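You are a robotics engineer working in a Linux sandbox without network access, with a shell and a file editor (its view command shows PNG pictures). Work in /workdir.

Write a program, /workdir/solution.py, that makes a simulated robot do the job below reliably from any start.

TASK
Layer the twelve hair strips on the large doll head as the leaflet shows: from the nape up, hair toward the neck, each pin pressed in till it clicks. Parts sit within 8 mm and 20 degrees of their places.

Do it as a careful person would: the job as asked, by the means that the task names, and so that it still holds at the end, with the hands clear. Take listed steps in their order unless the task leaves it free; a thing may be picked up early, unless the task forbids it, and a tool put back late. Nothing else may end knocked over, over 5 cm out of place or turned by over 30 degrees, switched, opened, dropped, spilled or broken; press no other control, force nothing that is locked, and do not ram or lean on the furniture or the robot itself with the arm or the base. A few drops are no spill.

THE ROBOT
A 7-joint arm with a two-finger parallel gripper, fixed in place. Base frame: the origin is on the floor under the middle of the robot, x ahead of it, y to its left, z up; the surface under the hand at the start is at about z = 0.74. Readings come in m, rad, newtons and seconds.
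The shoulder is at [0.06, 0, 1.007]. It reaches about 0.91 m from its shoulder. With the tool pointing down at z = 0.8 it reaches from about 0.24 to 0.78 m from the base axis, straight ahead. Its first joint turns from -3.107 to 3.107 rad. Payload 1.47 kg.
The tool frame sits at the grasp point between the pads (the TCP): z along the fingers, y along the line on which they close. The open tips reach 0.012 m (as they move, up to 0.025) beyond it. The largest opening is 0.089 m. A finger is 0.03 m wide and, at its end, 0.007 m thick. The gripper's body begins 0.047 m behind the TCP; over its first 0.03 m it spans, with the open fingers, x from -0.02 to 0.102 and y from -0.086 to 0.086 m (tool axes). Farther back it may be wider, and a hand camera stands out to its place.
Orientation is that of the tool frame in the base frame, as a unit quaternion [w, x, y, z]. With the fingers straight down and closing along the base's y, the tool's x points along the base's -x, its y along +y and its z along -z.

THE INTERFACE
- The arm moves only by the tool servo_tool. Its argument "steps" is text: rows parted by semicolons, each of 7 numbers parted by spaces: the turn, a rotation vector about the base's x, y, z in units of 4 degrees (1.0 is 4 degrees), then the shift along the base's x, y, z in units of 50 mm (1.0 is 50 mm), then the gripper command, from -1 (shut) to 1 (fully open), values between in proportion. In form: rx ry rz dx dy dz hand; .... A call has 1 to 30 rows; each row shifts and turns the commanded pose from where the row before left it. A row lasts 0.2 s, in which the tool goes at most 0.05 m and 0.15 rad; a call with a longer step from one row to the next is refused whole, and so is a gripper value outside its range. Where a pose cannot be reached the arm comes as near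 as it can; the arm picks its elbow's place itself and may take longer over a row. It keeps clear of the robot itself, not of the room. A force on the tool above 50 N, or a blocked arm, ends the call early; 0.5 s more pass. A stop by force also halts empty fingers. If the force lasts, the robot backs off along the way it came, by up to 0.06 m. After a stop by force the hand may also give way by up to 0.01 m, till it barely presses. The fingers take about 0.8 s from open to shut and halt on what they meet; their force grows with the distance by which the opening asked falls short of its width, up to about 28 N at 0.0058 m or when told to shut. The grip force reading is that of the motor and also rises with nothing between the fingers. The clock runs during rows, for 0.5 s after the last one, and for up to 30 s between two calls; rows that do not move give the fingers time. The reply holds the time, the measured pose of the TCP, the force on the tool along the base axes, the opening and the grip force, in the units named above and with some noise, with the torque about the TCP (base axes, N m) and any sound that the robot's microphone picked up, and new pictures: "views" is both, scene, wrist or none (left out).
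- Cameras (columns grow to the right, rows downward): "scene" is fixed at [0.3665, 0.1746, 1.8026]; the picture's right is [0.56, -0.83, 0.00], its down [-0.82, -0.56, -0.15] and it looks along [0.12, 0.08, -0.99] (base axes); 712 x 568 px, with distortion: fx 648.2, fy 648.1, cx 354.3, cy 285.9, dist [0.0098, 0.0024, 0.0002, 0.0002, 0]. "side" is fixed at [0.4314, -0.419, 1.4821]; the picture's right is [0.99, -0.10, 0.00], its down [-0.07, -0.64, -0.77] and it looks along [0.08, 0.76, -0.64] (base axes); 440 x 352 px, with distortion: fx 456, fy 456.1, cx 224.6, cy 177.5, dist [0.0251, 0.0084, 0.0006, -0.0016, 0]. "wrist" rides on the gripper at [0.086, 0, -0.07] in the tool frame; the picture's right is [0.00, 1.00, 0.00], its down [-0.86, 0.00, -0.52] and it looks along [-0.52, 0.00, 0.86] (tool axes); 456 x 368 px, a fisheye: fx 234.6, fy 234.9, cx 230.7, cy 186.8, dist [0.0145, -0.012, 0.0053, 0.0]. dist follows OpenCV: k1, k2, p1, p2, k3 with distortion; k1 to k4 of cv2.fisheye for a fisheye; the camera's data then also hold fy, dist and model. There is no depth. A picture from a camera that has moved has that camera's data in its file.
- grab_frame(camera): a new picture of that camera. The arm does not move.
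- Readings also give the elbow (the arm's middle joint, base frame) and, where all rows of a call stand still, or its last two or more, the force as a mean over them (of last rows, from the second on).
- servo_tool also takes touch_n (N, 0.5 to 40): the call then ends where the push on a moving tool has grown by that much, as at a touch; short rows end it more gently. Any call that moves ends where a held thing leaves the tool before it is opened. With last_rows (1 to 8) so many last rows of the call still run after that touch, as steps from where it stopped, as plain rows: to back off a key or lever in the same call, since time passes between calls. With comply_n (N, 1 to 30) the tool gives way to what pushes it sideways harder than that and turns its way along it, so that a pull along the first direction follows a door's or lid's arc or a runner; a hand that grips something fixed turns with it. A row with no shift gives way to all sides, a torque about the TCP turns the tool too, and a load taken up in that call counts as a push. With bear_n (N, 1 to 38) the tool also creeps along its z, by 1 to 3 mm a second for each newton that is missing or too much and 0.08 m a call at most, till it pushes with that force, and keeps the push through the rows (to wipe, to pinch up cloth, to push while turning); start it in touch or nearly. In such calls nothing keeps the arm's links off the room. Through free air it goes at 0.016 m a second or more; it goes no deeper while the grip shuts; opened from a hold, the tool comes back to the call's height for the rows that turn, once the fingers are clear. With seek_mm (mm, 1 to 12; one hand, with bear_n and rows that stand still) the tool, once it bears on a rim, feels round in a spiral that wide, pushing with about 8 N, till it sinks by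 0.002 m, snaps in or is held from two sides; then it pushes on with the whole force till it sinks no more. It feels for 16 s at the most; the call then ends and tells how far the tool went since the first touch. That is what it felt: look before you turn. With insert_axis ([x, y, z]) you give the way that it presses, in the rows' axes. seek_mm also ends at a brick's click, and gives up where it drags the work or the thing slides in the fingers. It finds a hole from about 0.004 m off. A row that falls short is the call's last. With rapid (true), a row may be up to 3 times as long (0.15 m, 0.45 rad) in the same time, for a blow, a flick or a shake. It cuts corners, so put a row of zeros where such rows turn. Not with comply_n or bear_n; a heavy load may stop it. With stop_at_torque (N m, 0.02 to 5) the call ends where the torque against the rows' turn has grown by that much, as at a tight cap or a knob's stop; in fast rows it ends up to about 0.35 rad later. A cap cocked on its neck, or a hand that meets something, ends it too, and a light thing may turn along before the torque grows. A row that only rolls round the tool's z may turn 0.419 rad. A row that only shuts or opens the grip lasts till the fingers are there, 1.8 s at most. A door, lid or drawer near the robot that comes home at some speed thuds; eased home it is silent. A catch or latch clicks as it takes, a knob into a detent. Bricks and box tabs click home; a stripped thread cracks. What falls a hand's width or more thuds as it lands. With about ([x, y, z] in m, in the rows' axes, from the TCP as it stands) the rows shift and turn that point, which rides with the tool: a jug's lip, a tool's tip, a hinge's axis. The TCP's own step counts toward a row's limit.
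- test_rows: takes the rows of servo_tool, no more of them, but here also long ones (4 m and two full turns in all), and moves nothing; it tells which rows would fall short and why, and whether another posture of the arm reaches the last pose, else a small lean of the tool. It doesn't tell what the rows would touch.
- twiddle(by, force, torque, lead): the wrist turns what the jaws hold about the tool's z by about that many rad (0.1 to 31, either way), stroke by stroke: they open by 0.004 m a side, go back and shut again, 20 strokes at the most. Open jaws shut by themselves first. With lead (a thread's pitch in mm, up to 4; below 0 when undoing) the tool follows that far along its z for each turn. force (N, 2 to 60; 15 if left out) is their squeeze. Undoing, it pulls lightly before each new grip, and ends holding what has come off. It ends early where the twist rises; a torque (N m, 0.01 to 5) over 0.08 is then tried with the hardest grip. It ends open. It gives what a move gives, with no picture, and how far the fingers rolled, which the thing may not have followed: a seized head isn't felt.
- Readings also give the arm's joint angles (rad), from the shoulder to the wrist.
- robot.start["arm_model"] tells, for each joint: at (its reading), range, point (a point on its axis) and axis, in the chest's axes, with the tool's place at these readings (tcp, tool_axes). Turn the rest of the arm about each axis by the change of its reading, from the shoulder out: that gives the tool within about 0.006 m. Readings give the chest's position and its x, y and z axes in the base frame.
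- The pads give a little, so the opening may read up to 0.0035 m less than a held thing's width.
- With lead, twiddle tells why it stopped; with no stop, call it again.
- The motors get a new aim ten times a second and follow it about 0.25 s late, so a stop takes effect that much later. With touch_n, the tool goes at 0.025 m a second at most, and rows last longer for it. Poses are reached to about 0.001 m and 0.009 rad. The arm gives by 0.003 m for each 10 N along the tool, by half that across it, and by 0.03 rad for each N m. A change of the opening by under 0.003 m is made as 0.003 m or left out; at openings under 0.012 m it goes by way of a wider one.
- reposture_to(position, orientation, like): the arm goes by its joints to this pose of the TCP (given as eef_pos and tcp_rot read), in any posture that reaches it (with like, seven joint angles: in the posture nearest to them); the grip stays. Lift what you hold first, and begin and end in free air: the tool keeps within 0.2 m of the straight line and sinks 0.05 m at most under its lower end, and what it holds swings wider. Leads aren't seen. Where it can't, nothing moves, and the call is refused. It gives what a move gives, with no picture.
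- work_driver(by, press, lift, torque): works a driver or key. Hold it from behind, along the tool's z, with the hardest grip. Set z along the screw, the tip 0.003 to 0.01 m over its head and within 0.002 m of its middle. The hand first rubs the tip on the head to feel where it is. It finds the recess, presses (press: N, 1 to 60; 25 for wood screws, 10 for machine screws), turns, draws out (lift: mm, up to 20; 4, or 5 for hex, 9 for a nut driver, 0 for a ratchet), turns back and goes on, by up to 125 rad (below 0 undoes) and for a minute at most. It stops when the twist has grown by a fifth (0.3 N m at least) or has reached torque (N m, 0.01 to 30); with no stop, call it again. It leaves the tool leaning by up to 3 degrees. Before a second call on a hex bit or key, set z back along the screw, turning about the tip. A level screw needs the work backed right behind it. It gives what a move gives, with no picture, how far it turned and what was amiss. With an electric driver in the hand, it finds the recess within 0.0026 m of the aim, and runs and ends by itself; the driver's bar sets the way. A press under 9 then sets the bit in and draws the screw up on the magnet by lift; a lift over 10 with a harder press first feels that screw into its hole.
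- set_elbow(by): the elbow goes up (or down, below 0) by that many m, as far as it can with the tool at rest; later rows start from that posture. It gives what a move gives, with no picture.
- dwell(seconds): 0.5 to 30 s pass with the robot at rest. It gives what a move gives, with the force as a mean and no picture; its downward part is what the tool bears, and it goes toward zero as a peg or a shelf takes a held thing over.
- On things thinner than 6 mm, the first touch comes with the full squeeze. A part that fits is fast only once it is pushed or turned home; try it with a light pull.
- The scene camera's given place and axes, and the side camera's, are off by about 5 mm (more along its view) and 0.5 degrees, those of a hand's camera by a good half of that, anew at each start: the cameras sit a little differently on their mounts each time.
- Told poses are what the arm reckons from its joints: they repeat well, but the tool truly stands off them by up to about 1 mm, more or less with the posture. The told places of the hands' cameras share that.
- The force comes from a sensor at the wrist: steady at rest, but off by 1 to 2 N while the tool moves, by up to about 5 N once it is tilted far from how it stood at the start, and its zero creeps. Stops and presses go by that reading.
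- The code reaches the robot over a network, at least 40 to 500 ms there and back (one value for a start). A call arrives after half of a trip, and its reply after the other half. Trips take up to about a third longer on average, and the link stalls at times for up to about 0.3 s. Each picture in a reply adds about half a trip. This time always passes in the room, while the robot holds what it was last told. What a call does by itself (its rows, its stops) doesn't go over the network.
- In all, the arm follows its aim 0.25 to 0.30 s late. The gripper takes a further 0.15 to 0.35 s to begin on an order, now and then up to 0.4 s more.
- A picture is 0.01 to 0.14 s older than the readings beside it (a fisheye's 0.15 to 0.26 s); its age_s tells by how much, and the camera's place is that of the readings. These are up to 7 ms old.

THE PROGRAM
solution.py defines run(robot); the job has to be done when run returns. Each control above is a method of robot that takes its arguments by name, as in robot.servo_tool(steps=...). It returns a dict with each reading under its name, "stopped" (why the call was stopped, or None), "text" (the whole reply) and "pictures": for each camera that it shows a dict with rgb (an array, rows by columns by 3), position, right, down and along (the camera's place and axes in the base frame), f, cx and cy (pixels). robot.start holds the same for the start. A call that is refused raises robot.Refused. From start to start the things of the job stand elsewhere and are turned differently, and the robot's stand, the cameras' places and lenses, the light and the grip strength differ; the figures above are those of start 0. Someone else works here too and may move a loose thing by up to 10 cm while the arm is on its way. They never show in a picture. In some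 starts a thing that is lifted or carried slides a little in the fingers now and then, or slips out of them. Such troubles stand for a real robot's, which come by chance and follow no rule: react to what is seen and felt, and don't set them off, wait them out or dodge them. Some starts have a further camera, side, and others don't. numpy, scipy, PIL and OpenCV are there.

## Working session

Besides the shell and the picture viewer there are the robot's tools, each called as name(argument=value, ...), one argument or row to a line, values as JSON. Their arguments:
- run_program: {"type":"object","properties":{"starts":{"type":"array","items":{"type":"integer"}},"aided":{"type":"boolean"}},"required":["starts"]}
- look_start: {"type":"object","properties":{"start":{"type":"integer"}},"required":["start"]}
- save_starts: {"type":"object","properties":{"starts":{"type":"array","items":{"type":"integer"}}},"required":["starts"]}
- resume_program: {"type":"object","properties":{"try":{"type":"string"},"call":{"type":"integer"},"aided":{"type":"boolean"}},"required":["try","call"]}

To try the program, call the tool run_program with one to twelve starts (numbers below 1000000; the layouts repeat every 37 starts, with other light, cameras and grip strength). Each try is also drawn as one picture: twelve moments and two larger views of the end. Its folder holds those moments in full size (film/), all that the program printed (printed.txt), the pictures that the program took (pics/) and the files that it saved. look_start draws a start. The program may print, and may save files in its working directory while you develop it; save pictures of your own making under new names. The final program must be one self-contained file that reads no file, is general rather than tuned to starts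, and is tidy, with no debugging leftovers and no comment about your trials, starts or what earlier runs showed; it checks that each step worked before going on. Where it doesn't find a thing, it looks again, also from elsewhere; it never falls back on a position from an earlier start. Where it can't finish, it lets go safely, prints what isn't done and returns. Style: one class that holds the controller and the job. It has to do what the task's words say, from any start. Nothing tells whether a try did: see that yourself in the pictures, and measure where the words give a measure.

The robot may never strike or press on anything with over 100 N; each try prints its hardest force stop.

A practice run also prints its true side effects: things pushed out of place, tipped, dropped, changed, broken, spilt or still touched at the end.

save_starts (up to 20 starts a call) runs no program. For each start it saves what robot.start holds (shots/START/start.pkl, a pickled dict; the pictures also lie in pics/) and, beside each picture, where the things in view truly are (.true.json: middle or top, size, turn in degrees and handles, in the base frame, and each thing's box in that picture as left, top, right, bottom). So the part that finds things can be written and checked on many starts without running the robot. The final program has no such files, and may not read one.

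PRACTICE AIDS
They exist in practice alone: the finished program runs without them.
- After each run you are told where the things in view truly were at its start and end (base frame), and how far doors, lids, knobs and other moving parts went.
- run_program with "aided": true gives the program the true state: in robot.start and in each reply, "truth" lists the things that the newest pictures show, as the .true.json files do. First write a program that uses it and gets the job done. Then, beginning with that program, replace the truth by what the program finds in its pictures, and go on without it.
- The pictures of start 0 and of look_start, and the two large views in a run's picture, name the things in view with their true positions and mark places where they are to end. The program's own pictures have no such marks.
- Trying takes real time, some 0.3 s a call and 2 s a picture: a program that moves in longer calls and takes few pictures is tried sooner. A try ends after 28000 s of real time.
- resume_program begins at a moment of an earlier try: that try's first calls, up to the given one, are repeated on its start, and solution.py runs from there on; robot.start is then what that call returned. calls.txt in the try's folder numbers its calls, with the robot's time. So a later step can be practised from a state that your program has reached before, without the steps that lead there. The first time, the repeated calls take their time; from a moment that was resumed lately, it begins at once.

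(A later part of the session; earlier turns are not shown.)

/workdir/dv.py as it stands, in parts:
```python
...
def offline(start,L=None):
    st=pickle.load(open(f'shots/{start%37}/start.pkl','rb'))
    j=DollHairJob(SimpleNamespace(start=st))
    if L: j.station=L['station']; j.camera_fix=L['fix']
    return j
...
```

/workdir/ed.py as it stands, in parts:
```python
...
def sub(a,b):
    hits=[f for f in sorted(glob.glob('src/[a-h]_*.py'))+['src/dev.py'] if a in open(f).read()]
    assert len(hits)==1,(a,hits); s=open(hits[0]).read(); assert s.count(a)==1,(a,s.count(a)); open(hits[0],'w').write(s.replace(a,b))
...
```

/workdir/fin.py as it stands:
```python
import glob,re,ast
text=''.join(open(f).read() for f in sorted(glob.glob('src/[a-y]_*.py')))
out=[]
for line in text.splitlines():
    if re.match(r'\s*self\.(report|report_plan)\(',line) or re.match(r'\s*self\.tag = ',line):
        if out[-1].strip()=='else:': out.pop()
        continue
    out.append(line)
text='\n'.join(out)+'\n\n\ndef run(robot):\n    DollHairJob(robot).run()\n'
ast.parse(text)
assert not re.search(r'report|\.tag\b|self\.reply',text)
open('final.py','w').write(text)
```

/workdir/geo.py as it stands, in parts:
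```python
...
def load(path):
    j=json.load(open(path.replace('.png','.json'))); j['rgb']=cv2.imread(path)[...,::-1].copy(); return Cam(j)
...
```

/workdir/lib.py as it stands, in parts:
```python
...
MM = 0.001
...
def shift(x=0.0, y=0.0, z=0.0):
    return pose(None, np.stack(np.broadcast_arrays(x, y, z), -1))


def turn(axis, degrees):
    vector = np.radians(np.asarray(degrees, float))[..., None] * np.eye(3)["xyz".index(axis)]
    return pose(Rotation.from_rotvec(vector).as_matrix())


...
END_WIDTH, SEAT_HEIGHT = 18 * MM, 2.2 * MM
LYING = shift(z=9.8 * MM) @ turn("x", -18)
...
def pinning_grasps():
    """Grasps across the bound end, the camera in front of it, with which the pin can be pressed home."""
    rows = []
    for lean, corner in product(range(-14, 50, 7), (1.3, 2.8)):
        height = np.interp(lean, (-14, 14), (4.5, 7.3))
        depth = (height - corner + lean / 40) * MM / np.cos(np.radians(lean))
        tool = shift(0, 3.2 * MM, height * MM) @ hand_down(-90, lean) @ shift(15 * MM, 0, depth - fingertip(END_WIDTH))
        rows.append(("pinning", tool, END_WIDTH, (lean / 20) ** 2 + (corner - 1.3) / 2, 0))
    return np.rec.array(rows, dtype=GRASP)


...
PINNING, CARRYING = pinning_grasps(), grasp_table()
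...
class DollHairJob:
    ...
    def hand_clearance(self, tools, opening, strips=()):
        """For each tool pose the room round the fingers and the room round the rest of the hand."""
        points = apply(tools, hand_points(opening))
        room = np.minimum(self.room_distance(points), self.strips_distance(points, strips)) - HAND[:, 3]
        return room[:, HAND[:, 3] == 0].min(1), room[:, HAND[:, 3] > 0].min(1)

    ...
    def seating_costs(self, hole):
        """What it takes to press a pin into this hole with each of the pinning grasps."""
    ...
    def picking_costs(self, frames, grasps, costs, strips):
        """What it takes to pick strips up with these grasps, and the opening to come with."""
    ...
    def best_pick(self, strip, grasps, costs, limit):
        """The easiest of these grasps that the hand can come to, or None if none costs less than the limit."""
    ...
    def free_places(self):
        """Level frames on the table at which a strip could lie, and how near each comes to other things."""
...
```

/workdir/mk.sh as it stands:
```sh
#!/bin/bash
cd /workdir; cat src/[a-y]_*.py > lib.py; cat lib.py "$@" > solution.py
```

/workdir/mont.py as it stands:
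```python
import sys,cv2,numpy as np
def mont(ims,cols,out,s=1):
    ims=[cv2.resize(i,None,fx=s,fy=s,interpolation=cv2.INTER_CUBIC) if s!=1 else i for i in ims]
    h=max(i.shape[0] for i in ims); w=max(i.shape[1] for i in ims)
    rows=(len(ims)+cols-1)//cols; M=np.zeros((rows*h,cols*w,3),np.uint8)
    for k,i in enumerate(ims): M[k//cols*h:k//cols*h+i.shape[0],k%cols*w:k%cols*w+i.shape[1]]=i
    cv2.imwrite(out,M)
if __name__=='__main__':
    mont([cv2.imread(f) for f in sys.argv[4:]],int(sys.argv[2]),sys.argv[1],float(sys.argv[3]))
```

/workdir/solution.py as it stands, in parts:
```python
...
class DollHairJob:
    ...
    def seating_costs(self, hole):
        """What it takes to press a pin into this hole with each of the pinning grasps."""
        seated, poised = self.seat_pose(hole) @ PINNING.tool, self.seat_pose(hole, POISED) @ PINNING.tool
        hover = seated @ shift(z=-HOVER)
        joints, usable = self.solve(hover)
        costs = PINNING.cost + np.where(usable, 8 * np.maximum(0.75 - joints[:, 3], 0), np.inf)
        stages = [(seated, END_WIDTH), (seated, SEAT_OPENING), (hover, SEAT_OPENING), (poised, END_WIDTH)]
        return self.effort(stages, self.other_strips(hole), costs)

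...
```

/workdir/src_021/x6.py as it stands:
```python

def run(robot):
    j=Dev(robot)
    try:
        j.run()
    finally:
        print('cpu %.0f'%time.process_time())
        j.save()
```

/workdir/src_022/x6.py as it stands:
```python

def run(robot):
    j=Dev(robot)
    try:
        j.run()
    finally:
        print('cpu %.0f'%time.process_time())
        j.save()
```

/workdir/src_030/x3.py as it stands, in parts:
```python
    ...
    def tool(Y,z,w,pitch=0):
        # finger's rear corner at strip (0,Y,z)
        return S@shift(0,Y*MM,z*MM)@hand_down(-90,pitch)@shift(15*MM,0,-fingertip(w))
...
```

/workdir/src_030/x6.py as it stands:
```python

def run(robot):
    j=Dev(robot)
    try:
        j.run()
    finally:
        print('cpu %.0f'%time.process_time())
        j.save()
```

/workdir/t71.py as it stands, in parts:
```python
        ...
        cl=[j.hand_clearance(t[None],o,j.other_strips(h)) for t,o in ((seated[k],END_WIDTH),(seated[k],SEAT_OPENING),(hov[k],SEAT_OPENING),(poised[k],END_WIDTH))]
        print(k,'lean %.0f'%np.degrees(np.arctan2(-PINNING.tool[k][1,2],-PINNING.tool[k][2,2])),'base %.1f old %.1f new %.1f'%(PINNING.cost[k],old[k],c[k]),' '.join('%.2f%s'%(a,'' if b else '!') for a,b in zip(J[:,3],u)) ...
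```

```bash
cd /workdir; python - <<'EOF'
from ed import *
sub('product(range(-14, 50, 7), (1.3, 2.8))','product(range(-14, 64, 7), (1.3, 2.8))')
EOF
./mk.sh src/dev.py src/x6.py; cat > t73.py <<'EOF'
from dv import *
lay=pickle.load(open('lay.pkl','rb'))
j=offline(11); lean=np.degrees(np.arctan2(-PINNING.tool[:,1,2],-PINNING.tool[:,2,2]))
for yaw in (0,45,90,-45):
  for x in (0.41,0.46,0.51,0.56,0.61):
    row=[]
    for y in np.arange(-0.55,0.56,0.1):
        st=turn('z',yaw)@shift(x,y,0.74); r=np.linalg.norm(st[:2,3]-[0.06,0])
        if r>0.625 or r<0.5: continue
        j.station=st; L=[]
        for h in (9,11):
            j.seated=list(range(h)); c=j.seating_costs(h); L.append(lean[np.isfinite(c)].min() if np.isfinite(c).any() else 99)
        row.append('y%.2f r%.2f:%d'%(y,r,max(L)))
    print(yaw,x,' | '.join(row))
j.station=lay[11]['station']; j.seated=[]
for k in range(16,len(lean)):
    fr=lay[11]['strips']; n=0; cs=[]
    for f in fr:
        j.loose=[SimpleNamespace(frame=g,failures=0,pushes=0,measured=False) for g in fr]; s=[x for x in j.loose if x.frame is f][0]
        p=j.best_pick(s,PINNING[[k]],np.zeros(1),20); cs.append('%.1f'%p.cost if p else '-')
    print(round(lean[k]),cs)
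EOF
OMP_NUM_THREADS=1 python t73.py; OMP_NUM_THREADS=1 python t16.py 11 18 21
```

```text
0 0.41 y-0.45 r0.57:63 | y0.45 r0.57:63
0 0.46 y-0.45 r0.60:63 | y-0.35 r0.53:35 | y0.35 r0.53:35 | y0.45 r0.60:63
0 0.51 y-0.35 r0.57:49 | y-0.25 r0.51:28 | y0.25 r0.51:28 | y0.35 r0.57:49
0 0.56 y-0.35 r0.61:56 | y-0.25 r0.56:35 | y-0.15 r0.52:21 | y-0.05 r0.50:7 | y0.05 r0.50:7 | y0.15 r0.52:21 | y0.25 r0.56:35 | y0.35 r0.61:56
0 0.61 y-0.25 r0.60:42 | y-0.15 r0.57:28 | y-0.05 r0.55:21 | y0.05 r0.55:21 | y0.15 r0.57:28 | y0.25 r0.60:42
45 0.41 y-0.45 r0.55:49 | y0.35 r0.54:42 | y0.45 r0.61:99
45 0.46 y-0.45 r0.58:56 | y-0.35 r0.52:28 | y0.25 r0.51:28 | y0.35 r0.57:49
45 0.51 y-0.45 r0.62:63 | y-0.35 r0.56:42 | y-0.25 r0.51:21 | y0.15 r0.51:21 | y0.25 r0.55:35 | y0.35 r0.61:56
45 0.56 y-0.35 r0.60:49 | y-0.25 r0.56:35 | y-0.15 r0.53:21 | y-0.05 r0.52:7 | y0.05 r0.53:13 | y0.15 r0.55:28 | y0.25 r0.59:49
45 0.61 y-0.25 r0.60:42 | y-0.15 r0.58:28 | y-0.05 r0.57:21 | y0.05 r0.58:28 | y0.15 r0.60:42
90 0.41 y-0.45 r0.57:49 | y-0.35 r0.50:28 | y0.25 r0.51:28 | y0.35 r0.58:56
90 0.46 y-0.45 r0.60:56 | y-0.35 r0.54:35 | y0.15 r0.51:21 | y0.25 r0.55:42 | y0.35 r0.62:63
90 0.51 y-0.35 r0.59:42 | y-0.25 r0.54:28 | y-0.15 r0.52:13 | y-0.05 r0.51:7 | y0.05 r0.52:21 | y0.15 r0.55:28 | y0.25 r0.60:49
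90 0.56 y-0.25 r0.59:35 | y-0.15 r0.57:28 | y-0.05 r0.56:21 | y0.05 r0.57:28 | y0.15 r0.60:42
90 0.61 y-0.15 r0.62:35 | y-0.05 r0.61:28 | y0.05 r0.62:35
-45 0.41 y-0.45 r0.61:99 | y-0.35 r0.54:42 | y0.45 r0.55:49
-45 0.46 y-0.35 r0.57:49 | y-0.25 r0.51:28 | y0.35 r0.52:28 | y0.45 r0.58:56
-45 0.51 y-0.35 r0.61:56 | y-0.25 r0.55:35 | y-0.15 r0.51:21 | y0.25 r0.51:21 | y0.35 r0.56:42 | y0.45 r0.62:63
-45 0.56 y-0.25 r0.59:49 | y-0.15 r0.55:28 | y-0.05 r0.53:13 | y0.05 r0.52:7 | y0.15 r0.53:21 | y0.25 r0.56:35 | y0.35 r0.60:49
-45 0.61 y-0.15 r0.60:42 | y-0.05 r0.58:28 | y0.05 r0.57:21 | y0.15 r0.58:28 | y0.25 r0.60:42
42 ['-', '-', '-', '-', '-', '-', '-', '1.7', '-', '-', '-', '-']
42 ['-', '-', '-', '-', '-', '-', '-', '1.7', '-', '-', '-', '-']
49 ['-', '-', '-', '-', '-', '-', '-', '1.3', '-', '-', '-', '-']
49 ['-', '-', '-', '-', '-', '-', '-', '1.2', '-', '-', '-', '-']
56 ['-', '-', '-', '-', '-', '-', '-', '-', '-', '-', '-', '-']
56 ['-', '-', '-', '-', '-', '-', '-', '-', '-', '-', '-', '-']
63 ['-', '-', '-', '-', '-', '-', '-', '-', '-', '-', '-', '-']
63 ['-', '-', '-', '-', '-', '-', '-', '-', '-', '-', '-', '-']
L11 0:-0 1:-0 2:-7 3:0 4:7 [18>13 end0 c3.4 2.4s+1.3s] 5:0 6:28 [18>9 end0 c0.2 1.7s+1.5s] 7:0 [171>72 pin0 c7.8 1.4s+2.3s] [75>12 length0 c3.8 1.7s+2.2s] 8:0 push18(47,-92>36,-89 4s) push18(-68,-82>-110,-77 7s) [18>9 hair7 c4.6 1.3s+1.9s] 9:49 push18(-43,75>-113,74 6s) [18>9 hair0 c3.7 2.3s+1.2s] 10:7 push18(36,-89>84,-79 4s) [18>9 end0 c2.4 1.5s+1.1s] 11:0
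L18 0:-7 1:0 2:14 3:7 [47>9 length0 c4.0 2.0s+1.3s] [18>9 end14 c3.1 2.5s+1.2s] 4:0 [18>9 end0 c2.0 1.6s+1.0s] 5:0 [18>9 end0 c0.7 1.8s+1.1s] 6:0 [47>9 length7 c4.2 1.5s+1.0s] 7:-0 push47(12,93>92,75 6s) push47(92,75>93,64 7s) [18>9 end14 c3.3 3.5s+1.0s] 8:21 push47(180,-86>113,-69 7s) [47>13 length0 c3.1 1.1s+1.3s] 9:14 push47(93,64>100,60 6s) push47(100,60>137,-15 6s) push18(133,210>17,200 6s) [18>9 end0 c0.3 1.5s+1.1s] 10:21 [47>11 length0 c4.4 1.0s+1.5s] [18>9 end0 c1.1 1.5s+0.9s] 11:42
L21 0:-0 1:-7 [18>9 end7 c1.1 1.8s+1.2s] 2:-7 [18>9 end0 c1.6 2.2s+1.1s] 3:0 [18>9 hair0 c2.5 2.2s+0.8s] 4:0 push18(-35,191>-109,210 8s) 5:-7 [18>9 end0 c0.4 1.7s+2.0s] 6:14 [18>9 hair0 c2.5 1.5s+1.0s] 7:0 [2>5 end14 c3.0 2.8s+1.1s] 8:0 [18>9 hair0 c2.5 0.8s+0.6s] 9:35 [18>10 hair0 c3.1 1.7s+1.3s] 10:14 push47(201,-193>194,-218 4s) push47(194,-218>175,-225 7s) [47>12 length0 c4.9 1.9s+1.9s] 11:14
```

```bash
cd /workdir; cat > t74.py <<'EOF'
from dv import *
lay=pickle.load(open('lay.pkl','rb'))
j=offline(11); lean=np.degrees(np.arctan2(-PINNING.tool[:,1,2],-PINNING.tool[:,2,2]))
j.station=lay[11]['station']; j.seated=[]; j.loose=[]
P,c=j.free_places(); P=P[:600]
for k in range(14,len(lean)):
    g=PINNING[[k]].repeat(len(P)); cs,_=j.picking_costs(P@LYING,g,np.zeros(len(P)),[])
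    T=P@LYING@PINNING.tool[k]; f,h=j.hand_clearance(T,END_WIDTH+6*MM)
    print(round(lean[k]),np.isfinite(cs).sum(),cs.min().round(2),'fing %.1f hand %.1f'%(f.max()*1e3,h.max()*1e3),'toolz',T[0,2,2].round(2))
EOF
OMP_NUM_THREADS=1 python t74.py
```

```text
35 108 0.02 fing 10.8 hand 34.0 toolz -0.6
35 107 0.02 fing 11.9 hand 35.1 toolz -0.6
42 104 0.02 fing 11.1 hand 30.2 toolz -0.5
42 97 0.02 fing 12.1 hand 31.2 toolz -0.5
49 34 0.07 fing 11.5 hand 16.5 toolz -0.39
49 45 0.07 fing 12.4 hand 17.4 toolz -0.39
56 0 inf fing 12.1 hand 2.7 toolz -0.28
56 3 3.32 fing 12.9 hand 3.5 toolz -0.28
63 0 inf fing 13.2 hand -10.6 toolz -0.16
63 0 inf fing 13.7 hand -10.1 toolz -0.16
```

```bash
cd /workdir; python - <<'EOF'
from ed import *
sub('product(range(-14, 64, 7), (1.3, 2.8))','product(range(-14, 50, 7), (1.3, 2.8))')
sub('''        """What it takes to press a pin into this hole with each of the pinning grasps."""''','''        """What it takes to press a pin into this hole with each of the pinning grasps, and to draw back from it."""''')
EOF
./mk.sh src/dev.py src/x6.py; cp solution.py sol_031.py; cp -r src src_031; diff -r src src_030
```

```text
diff -r src/f_plan.py src_030/f_plan.py
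41c41
<         """What it takes to press a pin into this hole with each of the pinning grasps, and to draw back from it."""
---
>         """What it takes to press a pin into this hole with each of the pinning grasps."""
43,47c43,45
<         hover = seated @ shift(z=-HOVER)
<         joints, usable = self.solve(hover)
<         costs = PINNING.cost + np.where(usable, 8 * np.maximum(0.75 - joints[:, 3], 0), np.inf)
<         stages = [(seated, END_WIDTH), (seated, SEAT_OPENING), (hover, SEAT_OPENING), (poised, END_WIDTH)]
<         return self.effort(stages, self.other_strips(hole), costs)
---
>         stages = [(seated, END_WIDTH), (seated, SEAT_OPENING), (seated @ shift(z=-HOVER), SEAT_OPENING),
>                   (poised, END_WIDTH)]
>         return self.effort(stages, self.other_strips(hole), PINNING.cost)
```

run_program(
  starts=[166,196,206,204,179,197],
)

```text
start 166: the program ran to its end; ended at 1598 s after 976 calls; force stops 0; side effects: none; picture: runs/031_start166/film.png
truly, at the start (base frame, m): pinned hair strip middle [0.745, 0.459, 0.744], turned 31.0 degrees; pinned hair strip middle [0.572, 0.457, 0.744], turned 51.0 degrees; pinned hair strip middle [0.483, 0.292, 0.75], turned 59.0 degrees; pinned hair strip middle [0.691, 0.189, 0.744], turned 41.0 degrees; pinned hair strip middle [0.623, 0.341, 0.748], turned -129.0 degrees; pinned hair strip middle [0.494, 0.382, 0.748], turned 158.0 degrees; pinned hair strip middle [0.463, 0.095, 0.744], turned 3.0 degrees; pinned hair strip middle [0.488, 0.192, 0.748], turned 118.0 degrees; pinned hair strip middle [0.79, 0.289, 0.744], turned -142.0 degrees; pinned hair strip middle [0.762, 0.025, 0.74], turned -93.0 degrees; pinned hair strip middle [0.707, 0.267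, 0.744], turned -42.0 degrees; pinned hair strip middle [0.791, 0.162, 0.748], turned -12.0 degrees
truly, at the end (base frame, m): pinned hair strip middle [0.626, 0.286, 0.882], turned -103.0 degrees; pinned hair strip middle [0.564, 0.279, 0.869], turned -103.0 degrees; pinned hair strip middle [0.564, 0.217, 0.869], turned -76.0 degrees; pinned hair strip middle [0.582, 0.28, 0.881], turned -100.0 degrees; pinned hair strip middle [0.622, 0.248, 0.895], turned -90.0 degrees; pinned hair strip middle [0.603, 0.213, 0.886], turned -79.0 degrees; pinned hair strip middle [0.562, 0.248, 0.876], turned -90.0 degrees; pinned hair strip middle [0.6, 0.248, 0.895], turned -90.0 degrees; pinned hair strip middle [0.603, 0.283, 0.886], turned -101.0 degrees; pinned hair strip middle [0.582, 0.216, 0.881], turned -81.0 degrees; pinned hair strip middle [0.579, 0.248, 0.889], turned -91.0 degrees; pinned hair strip middle [0.626, 0.21, 0.882], turned -77.0 degrees; doll eye box middle [0.535, 0.52, 0.748], turned -7.0 degrees; lace card middle [0.645, 0.522, 0.748], turned 3.0 degrees; leaflet middle [0.946, 0.248, 0.873], turned -90.0 degrees; doll hairbrush middle [0.771, 0.52, 0.748], turned -2.0 degrees
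truly, parts that move: teal mailer right inner wall turns from 90 (shut) to 0 (open) degrees: 0 at the start, 0 to 0 on the way, 0 at the end; teal mailer right wall top turns from 90 (shut) to 0 (open) degrees: 0 at the start, 0 to 0 on the way, 0 at the end; teal mailer right front ear turns from 90 (shut) to 0 (open) degrees: -0 at the start, -0 to -0 on the way, -0 at the end
All twelve strips are pinned.
cpu 207

start 196: the program ran to its end; ended at 1490 s after 880 calls; force stops 0; side effects: none; picture: runs/031_start196/film.png
truly, at the start (base frame, m): pinned hair strip middle [0.235, 0.608, 0.751], turned 0.0 degrees; pinned hair strip middle [0.385, 0.591, 0.744], turned -178.0 degrees; pinned hair strip middle [0.43, 0.506, 0.744], turned -58.0 degrees; pinned hair strip middle [0.375, 0.366, 0.744], turned 2.0 degrees; pinned hair strip middle [0.533, 0.341, 0.744], turned -23.0 degrees; pinned hair strip middle [0.543, 0.457, 0.744], turned -9.0 degrees; pinned hair strip middle [0.592, 0.291, 0.751], turned 169.0 degrees; pinned hair strip middle [0.511, 0.529, 0.744], turned -101.0 degrees; pinned hair strip middle [0.491, 0.588, 0.744], turned -180.0 degrees; pinned hair strip middle [0.409, 0.287, 0.75], turned 138.0 degrees; pinned hair strip middle [0.674, 0.44, 0.744], turned -107.0 degrees; pinned hair strip middle [0.641, 0.557, 0.751], turned -66.0 degrees
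truly, at the end (base frame, m): pinned hair strip middle [0.452, 0.4, 0.895], turned 0.0 degrees; pinned hair strip middle [0.422, 0.364, 0.869], turned -13.0 degrees; pinned hair strip middle [0.42, 0.382, 0.881], turned -9.0 degrees; pinned hair strip middle [0.49, 0.426, 0.882], turned 13.0 degrees; pinned hair strip middle [0.417, 0.403, 0.886], turned -11.0 degrees; pinned hair strip middle [0.452, 0.422, 0.895], turned 1.0 degrees; pinned hair strip middle [0.483, 0.364, 0.869], turned 14.0 degrees; pinned hair strip middle [0.452, 0.379, 0.889], turned 0.0 degrees; pinned hair strip middle [0.487, 0.403, 0.886], turned 9.0 degrees; pinned hair strip middle [0.452, 0.361, 0.876], turned -1.0 degrees; pinned hair strip middle [0.485, 0.382, 0.881], turned 11.0 degrees; pinned hair strip middle [0.414, 0.426, 0.882], turned -15.0 degrees; doll eye box middle [0.18, 0.335, 0.748], turned 84.0 degrees; lace card middle [0.178, 0.445, 0.748], turned 93.0 degrees; leaflet middle [0.452, 0.746, 0.873], turned 0.0 degrees
truly, parts that move: teal mailer right inner wall turns from 90 (shut) to 0 (open) degrees: 0 at the start, 0 to 0 on the way, 0 at the end; teal mailer right wall top turns from 90 (shut) to 0 (open) degrees: 0 at the start, 0 to 0 on the way, 0 at the end; teal mailer right lid wing turns from 90 (shut) to 0 (open) degrees: 0 at the start, 0 to 0 on the way, 0 at the end; teal mailer right front ear turns from 90 (shut) to 0 (open) degrees: -0 at the start, -0 to -0 on the way, -0 at the end
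All twelve strips are pinned.
cpu 199

start 206: the program ran to its end; ended at 1600 s after 837 calls; force stops 0; side effects: none; picture: runs/031_start206/film.png
truly, at the start (base frame, m): pinned hair strip middle [0.575, -0.011, 0.744], turned -105.0 degrees; pinned hair strip middle [0.747, -0.166, 0.744], turned 91.0 degrees; pinned hair strip middle [0.541, -0.281, 0.744], turned 140.0 degrees; pinned hair strip middle [0.639, -0.309, 0.751], turned 9.0 degrees; pinned hair strip middle [0.792, -0.231, 0.744], turned 76.0 degrees; pinned hair strip middle [0.479, -0.071, 0.744], turned -44.0 degrees; pinned hair strip middle [0.537, -0.39, 0.751], turned -153.0 degrees; pinned hair strip middle [0.729, -0.412, 0.744], turned 4.0 degrees; pinned hair strip middle [0.812, -0.179, 0.744], turned -84.0 degrees; pinned hair strip middle [0.473, -0.305, 0.744], turned 128.0 degrees; pinned hair strip middle [0.718, -0.235, 0.744], turned 179.0 degrees; pinned hair strip middle [0.812, -0.396, 0.748], turned 112.0 degrees; doll eye box middle [0.535, 0.07, 0.748], turned -6.0 degrees
truly, at the end (base frame, m): pinned hair strip middle [0.582, -0.17, 0.881], turned -99.0 degrees; pinned hair strip middle [0.582, -0.234, 0.881], turned -81.0 degrees; pinned hair strip middle [0.6, -0.202, 0.895], turned -90.0 degrees; pinned hair strip middle [0.603, -0.167, 0.886], turned -100.0 degrees; pinned hair strip middle [0.603, -0.237, 0.886], turned -79.0 degrees; pinned hair strip middle [0.58, -0.202, 0.889], turned -91.0 degrees; pinned hair strip middle [0.564, -0.233, 0.869], turned -76.0 degrees; pinned hair strip middle [0.622, -0.202, 0.895], turned -90.0 degrees; pinned hair strip middle [0.626, -0.24, 0.882], turned -77.0 degrees; pinned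 hair strip middle [0.562, -0.202, 0.876], turned -90.0 degrees; pinned hair strip middle [0.564, -0.171, 0.869], turned -104.0 degrees; pinned hair strip middle [0.626, -0.164, 0.882], turned -103.0 degrees; doll eye box middle [0.535, 0.07, 0.748], turned -6.0 degrees; lace card middle [0.645, 0.072, 0.748], turned 3.0 degrees; leaflet middle [0.946, -0.202, 0.873], turned -90.0 degrees
truly, parts that move: teal mailer right inner wall turns from 90 (shut) to 0 (open) degrees: 0 at the start, 0 to 0 on the way, 0 at the end; teal mailer right wall top turns from 90 (shut) to 0 (open) degrees: 0 at the start, 0 to 0 on the way, 0 at the end; teal mailer right front ear turns from 90 (shut) to 0 (open) degrees: -0 at the start, -0 to -0 on the way, -0 at the end
All twelve strips are pinned.
cpu 160

start 204: the program ran to its end; ended at 2000 s after 930 calls; force stops 0; side effects: none; picture: runs/031_start204/film.png
truly, at the start (base frame, m): pinned hair strip middle [0.44, 0.712, 0.756], turned -135.0 degrees; pinned hair strip middle [0.59, 0.555, 0.744], turned 168.0 degrees; pinned hair strip middle [0.387, 0.752, 0.744], turned 48.0 degrees; pinned hair strip middle [0.302, 0.661, 0.744], turned 178.0 degrees; pinned hair strip middle [0.512, 0.531, 0.744], turned 87.0 degrees; pinned hair strip middle [0.495, 0.643, 0.744], turned -70.0 degrees; pinned hair strip middle [0.261, 0.439, 0.744], turned -53.0 degrees; pinned hair strip middle [0.632, 0.394, 0.744], turned -162.0 degrees; pinned hair strip middle [0.544, 0.304, 0.751], turned -56.0 degrees; pinned hair strip middle [0.481, 0.447, 0.744], turned -119.0 degrees; pinned hair strip middle [0.444, 0.551, 0.744], turned -61.0 degrees; pinned hair strip middle [0.644, 0.508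, 0.756], turned 45.0 degrees; cracked eye middle [0.629, 0.219, 0.757], turned -45.0 degrees
truly, at the end (base frame, m): pinned hair strip middle [0.382, 0.503, 0.882], turned -58.0 degrees; pinned hair strip middle [0.391, 0.458, 0.895], turned -44.0 degrees; pinned hair strip middle [0.436, 0.45, 0.882], turned -31.0 degrees; pinned hair strip middle [0.355, 0.468, 0.881], turned -55.0 degrees; pinned hair strip middle [0.343, 0.455, 0.869], turned -59.0 degrees; pinned hair strip middle [0.363, 0.431, 0.876], turned -45.0 degrees; pinned hair strip middle [0.4, 0.423, 0.881], turned -35.0 degrees; pinned hair strip middle [0.387, 0.411, 0.869], turned -31.0 degrees; pinned hair strip middle [0.368, 0.485, 0.886], turned -55.0 degrees; pinned hair strip middle [0.417, 0.436, 0.886], turned -35.0 degrees; pinned hair strip middle [0.376, 0.444, 0.889], turned -44.0 degrees; pinned hair strip middle [0.406, 0.474, 0.895], turned -46.0 degrees; doll eye box middle [0.152, 0.605, 0.748], turned 39.0 degrees; lace card middle [0.228, 0.684, 0.748], turned 48.0 degrees; leaflet middle [0.635, 0.703, 0.873], turned -45.0 degrees
truly, parts that move: teal mailer right inner wall turns from 90 (shut) to 0 (open) degrees: 0 at the start, 0 to 0 on the way, 0 at the end; teal mailer right wall top turns from 90 (shut) to 0 (open) degrees: 0 at the start, 0 to 0 on the way, 0 at the end
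All twelve strips are pinned.
cpu 174

start 179: the program ran to its end; ended at 1471 s after 820 calls; force stops 0; side effects: none; picture: runs/031_start179/film.png
truly, at the start (base frame, m): pinned hair strip middle [0.446, 0.493, 0.744], turned 179.0 degrees; pinned hair strip middle [0.27, 0.719, 0.744], turned -54.0 degrees; pinned hair strip middle [0.193, 0.61, 0.744], turned -31.0 degrees; pinned hair strip middle [0.394, 0.573, 0.744], turned -153.0 degrees; pinned hair strip middle [0.188, 0.457, 0.744], turned -36.0 degrees; pinned hair strip middle [0.21, 0.398, 0.75], turned 138.0 degrees; pinned hair strip middle [0.379, 0.378, 0.751], turned 48.0 degrees; pinned hair strip middle [0.532, 0.544, 0.748], turned 83.0 degrees; pinned hair strip middle [0.305, 0.345, 0.744], turned -39.0 degrees; pinned hair strip middle [0.545, 0.426, 0.754], turned -164.0 degrees; pinned hair strip middle [0.496, 0.357, 0.748], turned -167.0 degrees; pinned hair strip middle [0.457, 0.609, 0.744], turned 120.0 degrees; doll eye box middle [0.081, 0.605, 0.748], turned 39.0 degrees; lace card middle [0.158, 0.684, 0.748], turned 48.0 degrees
truly, at the end (base frame, m): pinned hair strip middle [0.305, 0.444, 0.889], turned -45.0 degrees; pinned hair strip middle [0.292, 0.431, 0.876], turned -45.0 degrees; pinned hair strip middle [0.273, 0.455, 0.869], turned -59.0 degrees; pinned hair strip middle [0.284, 0.468, 0.881], turned -54.0 degrees; pinned hair strip middle [0.346, 0.436, 0.886], turned -35.0 degrees; pinned hair strip middle [0.317, 0.411, 0.868], turned -28.0 degrees; pinned hair strip middle [0.311, 0.504, 0.882], turned -59.0 degrees; pinned hair strip middle [0.335, 0.474, 0.895], turned -47.0 degrees; pinned hair strip middle [0.365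, 0.45, 0.883], turned -33.0 degrees; pinned hair strip middle [0.297, 0.485, 0.886], turned -56.0 degrees; pinned hair strip middle [0.32, 0.458, 0.895], turned -45.0 degrees; pinned hair strip middle [0.329, 0.423, 0.882], turned -40.0 degrees; doll eye box middle [0.081, 0.605, 0.748], turned 39.0 degrees; lace card middle [0.158, 0.684, 0.748], turned 48.0 degrees; leaflet middle [0.569, 0.7, 0.873], turned -45.0 degrees; doll hairbrush middle [0.248, 0.771, 0.748], turned 43.0 degrees
truly, parts that move: teal mailer right inner wall turns from 90 (shut) to 0 (open) degrees: 0 at the start, 0 to 0 on the way, 0 at the end; teal mailer right wall top turns from 90 (shut) to 0 (open) degrees: 0 at the start, 0 to 0 on the way, 0 at the end
All twelve strips are pinned.
cpu 177

start 197: the program ran to its end; ended at 1218 s after 714 calls; force stops 0; side effects: none; picture: runs/031_start197/film.png
truly, at the start (base frame, m): pinned hair strip middle [0.773, 0.249, 0.751], turned 45.0 degrees; pinned hair strip middle [0.54, 0.44, 0.755], turned 71.0 degrees; pinned hair strip middle [0.327, 0.198, 0.744], turned 37.0 degrees; pinned hair strip middle [0.504, 0.082, 0.75], turned 164.0 degrees; pinned hair strip middle [0.426, 0.133, 0.75], turned 58.0 degrees; pinned hair strip middle [0.478, 0.27, 0.751], turned -179.0 degrees; pinned hair strip middle [0.668, 0.311, 0.744], turned 155.0 degrees; pinned hair strip middle [0.804, 0.194, 0.751], turned -171.0 degrees; pinned hair strip middle [0.579, 0.272, 0.744], turned -83.0 degrees; pinned hair strip middle [0.533, 0.004, 0.744], turned -105.0 degrees; pinned hair strip middle [0.72, 0.111, 0.751], turned -123.0 degrees; pinned hair strip middle [0.571, 0.08, 0.748], turned -25.0 degrees
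truly, at the end (base frame, m): pinned hair strip middle [0.547, 0.191, 0.895], turned -45.0 degrees; pinned hair strip middle [0.532, 0.176, 0.895], turned -45.0 degrees; pinned hair strip middle [0.485, 0.172, 0.869], turned -59.0 degrees; pinned hair strip middle [0.518, 0.161, 0.889], turned -44.0 degrees; pinned hair strip middle [0.542, 0.14, 0.881], turned -36.0 degrees; pinned hair strip middle [0.577, 0.167, 0.882], turned -32.0 degrees; pinned hair strip middle [0.505, 0.148, 0.876], turned -45.0 degrees; pinned hair strip middle [0.523, 0.221, 0.882], turned -59.0 degrees; pinned hair strip middle [0.496, 0.185, 0.881], turned -53.0 degrees; pinned hair strip middle [0.559, 0.153, 0.886], turned -35.0 degrees; pinned hair strip middle [0.528, 0.128, 0.869], turned -31.0 degrees; pinned hair strip middle [0.509, 0.202, 0.886], turned -56.0 degrees; doll eye box middle [0.293, 0.322, 0.748], turned 39.0 degrees; lace card middle [0.37, 0.401, 0.748], turned 48.0 degrees; leaflet middle [0.776, 0.42, 0.873], turned -45.0 degrees; doll hairbrush middle [0.46, 0.489, 0.748], turned 43.0 degrees
truly, parts that move: teal mailer right inner wall turns from 90 (shut) to 0 (open) degrees: 0 at the start, 0 to 0 on the way, 0 at the end; teal mailer right wall top turns from 90 (shut) to 0 (open) degrees: 0 at the start, 0 to 0 on the way, 0 at the end; teal mailer right front ear turns from 90 (shut) to 0 (open) degrees: -0 at the start, -0 to -0 on the way, -0 at the end; teal mailer right lid wing turns from 90 (shut) to 0 (open) degrees: 0 at the start, 0 to 0 on the way, 0 at the end
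All twelve strips are pinned.
cpu 123
```

```bash
cd /workdir; for r in runs/031_*; do echo == $r; grep -E "UNPIN|pop|NO CLICK|go failed|STOP|swing|search|seek|blocked|heard" $r/notes.txt | cut -c1-170 | head -14; done
```

```text
== runs/031_start166
48/34 search 12 0 [19, 23, 25, 25, 25, 27, 28, 28, 30, 32, 44, 44]
386/244    STOP stopped in row 3: the held thing left the tool; the commanded pose is now the measured one [0.1 -0.2 0.0mm] 29.5mm
386/244     heard: thud latched 5
386/244    go failed [0.523, 0.46, 0.802] [0.524, 0.46, 0.802] [0.469, 0.7, 0.185, 1.716, 1.101, 0.675, -1.791]
434/279 search 7 5 [22, 25, 26, 27, 29, 32, 38]
1046/632    STOP stopped in row 3: it sank and bears again, or is held from two sides; the commanded pose is now the measured one [2.1 4.0 6.7] 18.0mm
1046/632 seek 0.1mm ['the tool went since the first touch: [0.0011, -0.0013, -0.0047]']
1216/727    swing True [1.29, 0.76, -0.2, 1.8, -1.63, 1.03, 2.62] [1.758, 0.955, -0.808, 1.813, -1.262, 0.649, 2.564]
1347/810    STOP stopped in row 1: the held thing left the tool; the commanded pose is now the measured one [0.3 0.9 1.2] 32.5mm
== runs/031_start179
86/53 search 12 0 [22, 23, 26, 28, 31, 32, 32, 33, 34, 37, 37, 42]
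153/73 seek 0.2mm ['the tool went since the first touch: [-0.0004, 0.0005, -0.0003]']
334/176 seek -0.8mm ['the tool went since the first touch: [0.0007, -0.0006, -0.001]']
686/365    swing True [0.65, 1.02, 0.12, 1.02, 0.58, 1.35, -1.88] [0.325, 1.143, 0.759, 1.052, -0.009, 1.255, -1.641]
1314/714 seek -1.0mm ['the tool went since the first touch: [0.0007, 0.0009, -0.0027]']
== runs/031_start196
33/25 search 12 0 [22, 22, 26, 28, 29, 30, 31, 33, 34, 35, 36, 38]
219/121 seek 0.2mm ['the tool went since the first touch: [-0.0012, 0.0004, -0.0004]']
273/155    STOP stopped in row 3: it sank and bears again, or is held from two sides; the commanded pose is now the measured one [1.6 0.3 5.9] 18.0mm
273/155 seek -2.2mm ['the tool went since the first touch: [-0.0025, 0.0012, -0.0042]']
426/250    STOP stopped in row 3: it sank and bears again, or is held from two sides; the commanded pose is now the measured one [-4.5 -2.6 4.3] 18.0mm
426/250 seek 0.1mm ['the tool went since the first touch: [0.0024, 0.0003, -0.0048]']
546/314 seek -1.0mm ['the tool went since the first touch: [0.0003, 0.0003, -0.001]']
1195/689    swing True [0.48, 0.68, 0.09, 1.16, 0.6, 1.71, -1.13] [0.176, 0.756, 0.609, 1.173, 0.295, 1.618, -0.977]
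== runs/031_start197
47/31 search 12 0 [21, 22, 25, 25, 26, 28, 30, 32, 34, 35, 38, 39]
353/193 seek 0.3mm ['the tool went since the first touch: [0.0007, 0.0014, -0.0014]']
== runs/031_start204
14/4    swing True [-0.54, -0.63, 1.38, 2.77, -0.67, -0.6, 1.09] [-0.408, -0.37, 1.431, 2.826, -0.103, -0.51, 0.513]
51/25 search 12 0 [19, 22, 24, 26, 27, 29, 29, 30, 31, 31, 35, 39]
697/319 seek 0.4mm ['the tool went since the first touch: [0.0008, 0.0021, -0.0008]']
== runs/031_start206
48/30 search 12 0 [22, 27, 28, 31, 32, 32, 33, 35, 35, 36, 36, 51]
1231/640    swing True [-0.66, 0.68, 0.05, 1.13, 0.55, 1.65, -0.82] [-0.962, 0.742, 0.567, 1.141, 0.248, 1.574, -0.67]
1245/646    STOP stopped in row 3: it sank and bears again, or is held from two sides; the commanded pose is now the measured one [4.2 -1.8 3.5] 18.1mm
1245/646 seek 0.8mm ['the tool went since the first touch: [0.0012, -0.0001, -0.0009]']
```

```bash
cd /workdir; ./mk.sh; python fin.py; awk 'length>120' final.py; wc final.py; python -m pyflakes final.py 2>&1 | head; sed -n 1,250p final.py
```

```text
 1638 11928 93880 final.py
python3.13: No module named pyflakes
"""Pins twelve hair strips into a doll head, row by row from the nape up.

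The head is found by the pattern of its holes, which also calibrates the hand camera. Each loose strip is found by
its red outline in several pictures and measured again from close by. One that can be taken across its bound end goes
straight to the next hole; any other is first carried, turned over or pushed to where it can be. A pin counts as
home once it has clicked and no pop has followed.

Frames (4 x 4 matrices, metres):
  station  on the table under the middle of the head, x from the neck to the crown, z up
  strip    where the pin leaves the bound end, y along the hair, z against the pin
  tool     as the robot gives it, with the hand camera on its +x side
"""
import time
from functools import cache
from itertools import islice, permutations, product
from types import SimpleNamespace

import cv2
import numpy as np
from scipy.optimize import least_squares
from scipy.spatial import cKDTree
from scipy.spatial.transform import Rotation

MM = 0.001
TABLE_Z = 0.74
FULL_OPENING = 0.0888
CAMERA_AT = np.array([0.086, 0.0, -0.07])
CAMERA_LEAN = 31.1

HEAD_RADIUS = 65 * MM
HEAD_CENTRE = np.array([0, 0, 86]) * MM
CROWN_AXIS = np.array([np.cos(np.radians(18)), 0, np.sin(np.radians(18))])
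ROW_ANGLES = (100, 82, 64, 46)
HOLE_PITCH, HOLE_WIDTH = 30.75 * MM, 4.5 * MM
# Degrees by which each row's outer strips are turned outward: at the nape the tips of their hair all but touch.
ROW_SPLAYS = (5, 0, 0, 0)
RACK_HOLES = np.array([[-75 + 56 * k, y, 14] for y in (-125, 125) for k in range(6)]) * MM

# The fixture as boxes (x, y and z ranges in mm), each mirrored in y.
FIXTURE_BOXES = np.array([
    [[-103, 233], [109, 177], [-20, 14]],        # rack
    [[-95, 225], [142.5, 147.5], [-20, 21]],     # its rib
    [[-114, 45], [-44, 44], [-20, 10]],          # foot of the stand
    [[-111, -90], [-20, 20], [-20, 73]],         # its post
]) * MM
FIXTURE_BALLS = np.array([
    [0, 0, 86, 65],                              # head
    [-6, 55, 83, 19],                            # ear
    [-60, 0, 66, 26],                            # neck
    [-75, 0, 62, 27],
    [0, 0, 0, 44],                               # cradle
]) * MM
# What belongs to the neighbouring jobs stays outside these bounds.
NEIGHBOUR_BOXES = np.array([
    [[-110, 214], [247, 295], [-20, 17]],
    [[335, 440], [370, 700], [-20, 200]],
    [[-40, 15], [-360, -310], [-20, 40]],
    [[-40, 140], [-620, -400], [-20, 115]],
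]) * MM
# The row of leaflets that lean on the wall, as outward normals and offsets of its face, its top and its end.
LEAFLET_NORMALS, LEAFLET_OFFSETS = np.array([[-0.883, 0, 0.469], [0, 0, 1], [0, 1, 0]]), np.array([-214, 268, 220]) * MM
WALL_X = 0.43
TABLE_FRONT, TABLE_SEAM, SEAM_WIDTH = -157 * MM, -224.5 * MM, 7.5 * MM


def pose(rotation=None, position=(0, 0, 0)):
    """Homogeneous matrices from (stacks of) rotations and positions."""
    rotation = np.eye(3) if rotation is None else np.asarray(rotation, float)
    position = np.asarray(position, float)
    out = np.zeros(np.broadcast_shapes(rotation.shape[:-2], position.shape[:-1]) + (4, 4))
    out[..., :3, :3], out[..., :3, 3], out[..., 3, 3] = rotation, position, 1
    return out


def shift(x=0.0, y=0.0, z=0.0):
    return pose(None, np.stack(np.broadcast_arrays(x, y, z), -1))


def turn(axis, degrees):
    vector = np.radians(np.asarray(degrees, float))[..., None] * np.eye(3)["xyz".index(axis)]
    return pose(Rotation.from_rotvec(vector).as_matrix())


def twist(x):
    """A shift x[:3] and a rotation vector x[3:6] as one pose."""
    return pose(Rotation.from_rotvec(x[3:6]).as_matrix(), x[:3])


def inverse(frame):
    back = np.swapaxes(frame[..., :3, :3], -1, -2)
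    return pose(back, -(back @ frame[..., :3, 3:])[..., 0])


def apply(frame, points):
    return points @ np.swapaxes(frame[..., :3, :3], -1, -2) + frame[..., None, :3, 3]


def unit(v):
    return v / (np.linalg.norm(v, axis=-1, keepdims=True) + 1e-12)


def angle_between(a, b):
    """Degrees between the orientations of two (stacks of) poses."""
    trace = (a[..., :3, :3] * b[..., :3, :3]).sum((-1, -2))
    return np.degrees(np.arccos(np.clip((trace - 1) / 2, -1, 1)))


def straight_line(a, b, count):
    """Poses from a to b, both included."""
    t = np.linspace(0, 1, count)[:, None]
    vector = Rotation.from_matrix(b[:3, :3] @ a[:3, :3].T).as_rotvec()
    return pose(Rotation.from_rotvec(t * vector).as_matrix() @ a[:3, :3], a[:3, 3] + t * (b[:3, 3] - a[:3, 3]))


def hand_down(yaw, pitch=0.0, roll=0.0):
    """Fingers down, the camera on the side given by yaw; a positive pitch raises the camera."""
    return turn("z", yaw) @ turn("x", 180) @ turn("y", pitch) @ turn("x", roll)


def box_distance(points, box):
    """Distance from points to a box given by its ranges; below zero inside it."""
    out = np.abs(points - box.mean(1)) - (box[:, 1] - box[:, 0]) / 2
    return np.sqrt((np.maximum(out, 0) ** 2).sum(-1)) + np.minimum(out.max(-1), 0)


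def seats():
    """Where the strips belong in the station frame, nape row first."""
    back = np.array([-CROWN_AXIS[2], 0, CROWN_AXIS[0]])
    out = []
    for (polar, splay), side in product(zip(np.radians(ROW_ANGLES), ROW_SPLAYS), (-1, 0, 1)):
        around = side * HOLE_PITCH / (HEAD_RADIUS * np.sin(polar))
        normal = np.cos(polar) * CROWN_AXIS + np.sin(polar) * (np.cos(around) * back + [0, np.sin(around), 0])
        hair = unit(normal * (normal @ CROWN_AXIS) - CROWN_AXIS)
        seat = pose(np.c_[np.cross(hair, normal), hair, normal], HEAD_CENTRE + HEAD_RADIUS * normal)
        out.append(seat @ turn("z", -side * splay))
    return np.array(out)


def fingertip(opening):
    """How far the fingertips reach beyond the tool's origin."""
    return np.sqrt((55 * MM) ** 2 - (opening / 2 - 9 * MM) ** 2) - 30 * MM


def hand_model():
    """Balls that cover the hand: x, y, z and radius in the tool frame, and each one's share of a finger's travel."""
    fingers = [[x, 0.01 + outer * (7 + 0.42 * back), -back, 0, 1] for outer in (0, 1)
               for back, xs in ((0, (-15, -9, -3, 3, 9, 15)), (6, (-15, 15)), (14, (-15, 0, 15)), (25, (-15, 15)),
                                (38, (-15, 0, 15))) for x in xs]
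    links = [[x, *ball] for x in (-6, 6) for ball in ((29, -61, 17, 1), (35, -76, 16, 0.5))] + [[0, 14, -47, 17, 1]]
    body = [[0, 10, -66, 22, 0], [0, 30, -66, 22, 0], [0, 23, -96, 31, 0], [0, 10, -125, 39, 0]]
    body += [[x, y, -90, 20, 0] for x in (-20, 20) for y in (12, 34)]
    body += [[x, y, -50, 4, 0] for x in (-17, 17) for y in (10, 28, 43)]
    body += [[-46, 12, z, 11, 0] for z in (-89, -108, -127)]
    camera = [[90, 0, -77, 24, 0], [70, 0, -105, 12, 0], [50, 0, -122, 12, 0]]
    wrist = [[-36, 0, -108, 20, 0], [-36, 0, -132, 20, 0], [0, 0, -96, 31, 0], [0, 0, -160, 40, 0],
             [0, 0, -190, 44, 0], [0, 0, -225, 50, 0], [0, 0, -255, 50, 0]]
    half = np.array(fingers + links + body)
    return np.vstack([half, half * [1, -1, 1, 1, 1], camera, wrist]) * [MM, MM, MM, MM, 1]


def hand_points(opening):
    """The centres of the hand's balls at this opening, or at each of several."""
    opening = np.asarray(opening, float)[..., None]
    x, y, z, _, share = HAND.T
    return np.stack(np.broadcast_arrays(x, y + np.sign(y) * share * opening / 2, z + share * fingertip(opening)), -1)


def make_view(picture, correction=None):
    """A picture with its camera; the correction is applied in the camera's own axes."""
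    u, _, vt = np.linalg.svd(np.c_[picture["right"], picture["down"], picture["along"]])
    told = pose(u @ vt, picture["position"])
    return SimpleNamespace(
        rgb=np.asarray(picture["rgb"]), told=told, frame=told if correction is None else told @ correction,
        focal=np.array([picture["f"], picture.get("fy", picture["f"])]),
        centre=np.array([picture["cx"], picture["cy"]]),
        dist=np.asarray(picture.get("dist", np.zeros(5)), float), fisheye=picture.get("model") == "fisheye")


def radial(view, t):
    """The lens's stretch at the angle (fisheye) or slope t."""
    k = view.dist[:4] if view.fisheye else view.dist[[0, 1, 4]]
    return np.polyval(np.r_[k[::-1], 1], t * t)


def project(view, points):
    """The pixels that show these points."""
    local = (points - view.frame[:3, 3]) @ view.frame[:3, :3]
    r = np.hypot(local[..., 0], local[..., 1]) + 1e-12
    t = np.arctan2(r, local[..., 2]) if view.fisheye else r / np.maximum(local[..., 2], 1e-3)
    return local[..., :2] * (t * radial(view, t) / r)[..., None] * view.focal + view.centre


def rays(view, pixels):
    """The directions in which these pixels look."""
    m = (np.asarray(pixels, float) - view.centre) / view.focal
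    r = t = np.hypot(m[..., 0], m[..., 1]) + 1e-12
    for _ in range(4):
        t = r / radial(view, t)
    t = t if view.fisheye else np.arctan(t)
    return np.concatenate([m * (np.sin(t) / r)[..., None], np.cos(t)[..., None]], -1) @ view.frame[:3, :3].T


def on_level(view, pixels, z):
    """Where the rays through these pixels meet the height z."""
    d = rays(view, pixels)
    return view.frame[:3, 3] + d * ((z - view.frame[2, 3]) / np.minimum(d[..., 2], -1e-3))[..., None]


def sample(image, pixels):
    """Bilinear samples of a one-channel image."""
    x = np.clip(pixels[..., 0], 0, image.shape[1] - 1.001)
    y = np.clip(pixels[..., 1], 0, image.shape[0] - 1.001)
    i, j = y.astype(int), x.astype(int)
    x, y = x - j, y - i
    return ((image[i, j] * (1 - x) + image[i, j + 1] * x) * (1 - y)
            + (image[i + 1, j] * (1 - x) + image[i + 1, j + 1] * x) * y)


def dark_dots(view, size):
    """Sub-pixel centres of dark dots about `size` pixels across, and the map of their contrast."""
    grey = view.rgb.astype(np.float32).mean(2)
    reach = 2 * int(round(1.3 * size)) + 1
    ground = cv2.morphologyEx(cv2.GaussianBlur(grey, (0, 0), 0.8), cv2.MORPH_CLOSE,
                              cv2.getStructuringElement(cv2.MORPH_ELLIPSE, (reach, reach)))
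    fine = cv2.GaussianBlur(grey, (0, 0), max(0.9, size / 4.5))
    contrast = (ground - fine) / (ground + 30)
    peaks = (fine == cv2.erode(fine, np.ones((5, 5)))) & (contrast > 0.18)
    y, x = np.nonzero(peaks[1:-1, 1:-1])
    y, x = y + 1, x + 1
    dx = (fine[y, x - 1] - fine[y, x + 1]) / (2 * (fine[y, x - 1] + fine[y, x + 1]) - 4 * fine[y, x] + 1e-6)
    dy = (fine[y - 1, x] - fine[y + 1, x]) / (2 * (fine[y - 1, x] + fine[y + 1, x]) - 4 * fine[y, x] + 1e-6)
    return np.c_[x + dx, y + dy], contrast


SEATS, HAND = seats(), hand_model()
TIP_CORNERS = np.flatnonzero((np.abs(HAND[:, 0]) == 15 * MM) & (HAND[:, 2] == 0))
CAMERA = pose(None, CAMERA_AT) @ turn("y", -CAMERA_LEAN) @ turn("z", 90)
# Balls that cover the forearm: from the wrist's middle, y along the sixth joint's axis and z along the fifth's.
FOREARM = np.array([[0, -48, 0, 54], [0, 14, 0, 54], [0, -55, -50, 45], [0, -45, -95, 45], [0, -15, -135, 52],
                    [0, 0, -180, 54], [0, 0, -225, 58], [0, 0, -270, 70], [0, 0, -330, 90]]) * MM
FREE_AIR = 0.04
# Changes of the shoulder and the elbow that raise the hand.
RAISES = np.array([[0, -shoulder, 0, elbow, 0, 0, 0] for shoulder, elbow in
                   ((0.1, 0), (0.2, -0.2), (0.25, 0.12), (0.45, 0), (0.5, 0.35), (0.8, 0.4))])
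# Pictures of the station: the point looked at (mm), the distance, and the hand's yaw and pitch.
SURVEY = (((0, 0, 80), 0.22, 0, 52), ((-40, 170, 10), 0.22, 70, 10), ((150, 150, 10), 0.24, 30, 20),
          ((30, 0, 50), 0.26, 85, 10), ((20, 0, 80), 0.2, 0, 5), ((30, 0, 50), 0.26, -85, 10),
          ((150, -160, 10), 0.24, -30, 20), ((-40, -180, 10), 0.22, -70, 10), ((-115, -70, 10), 0.22, -45, 15),
          ((-115, 70, 10), 0.22, 45, 15))
OUTSKIRTS = (((290, 290, 10), 0.26, 25, 25), ((200, 290, 10), 0.26, 60, 20), ((20, 290, 10), 0.26, 80, 15),
```

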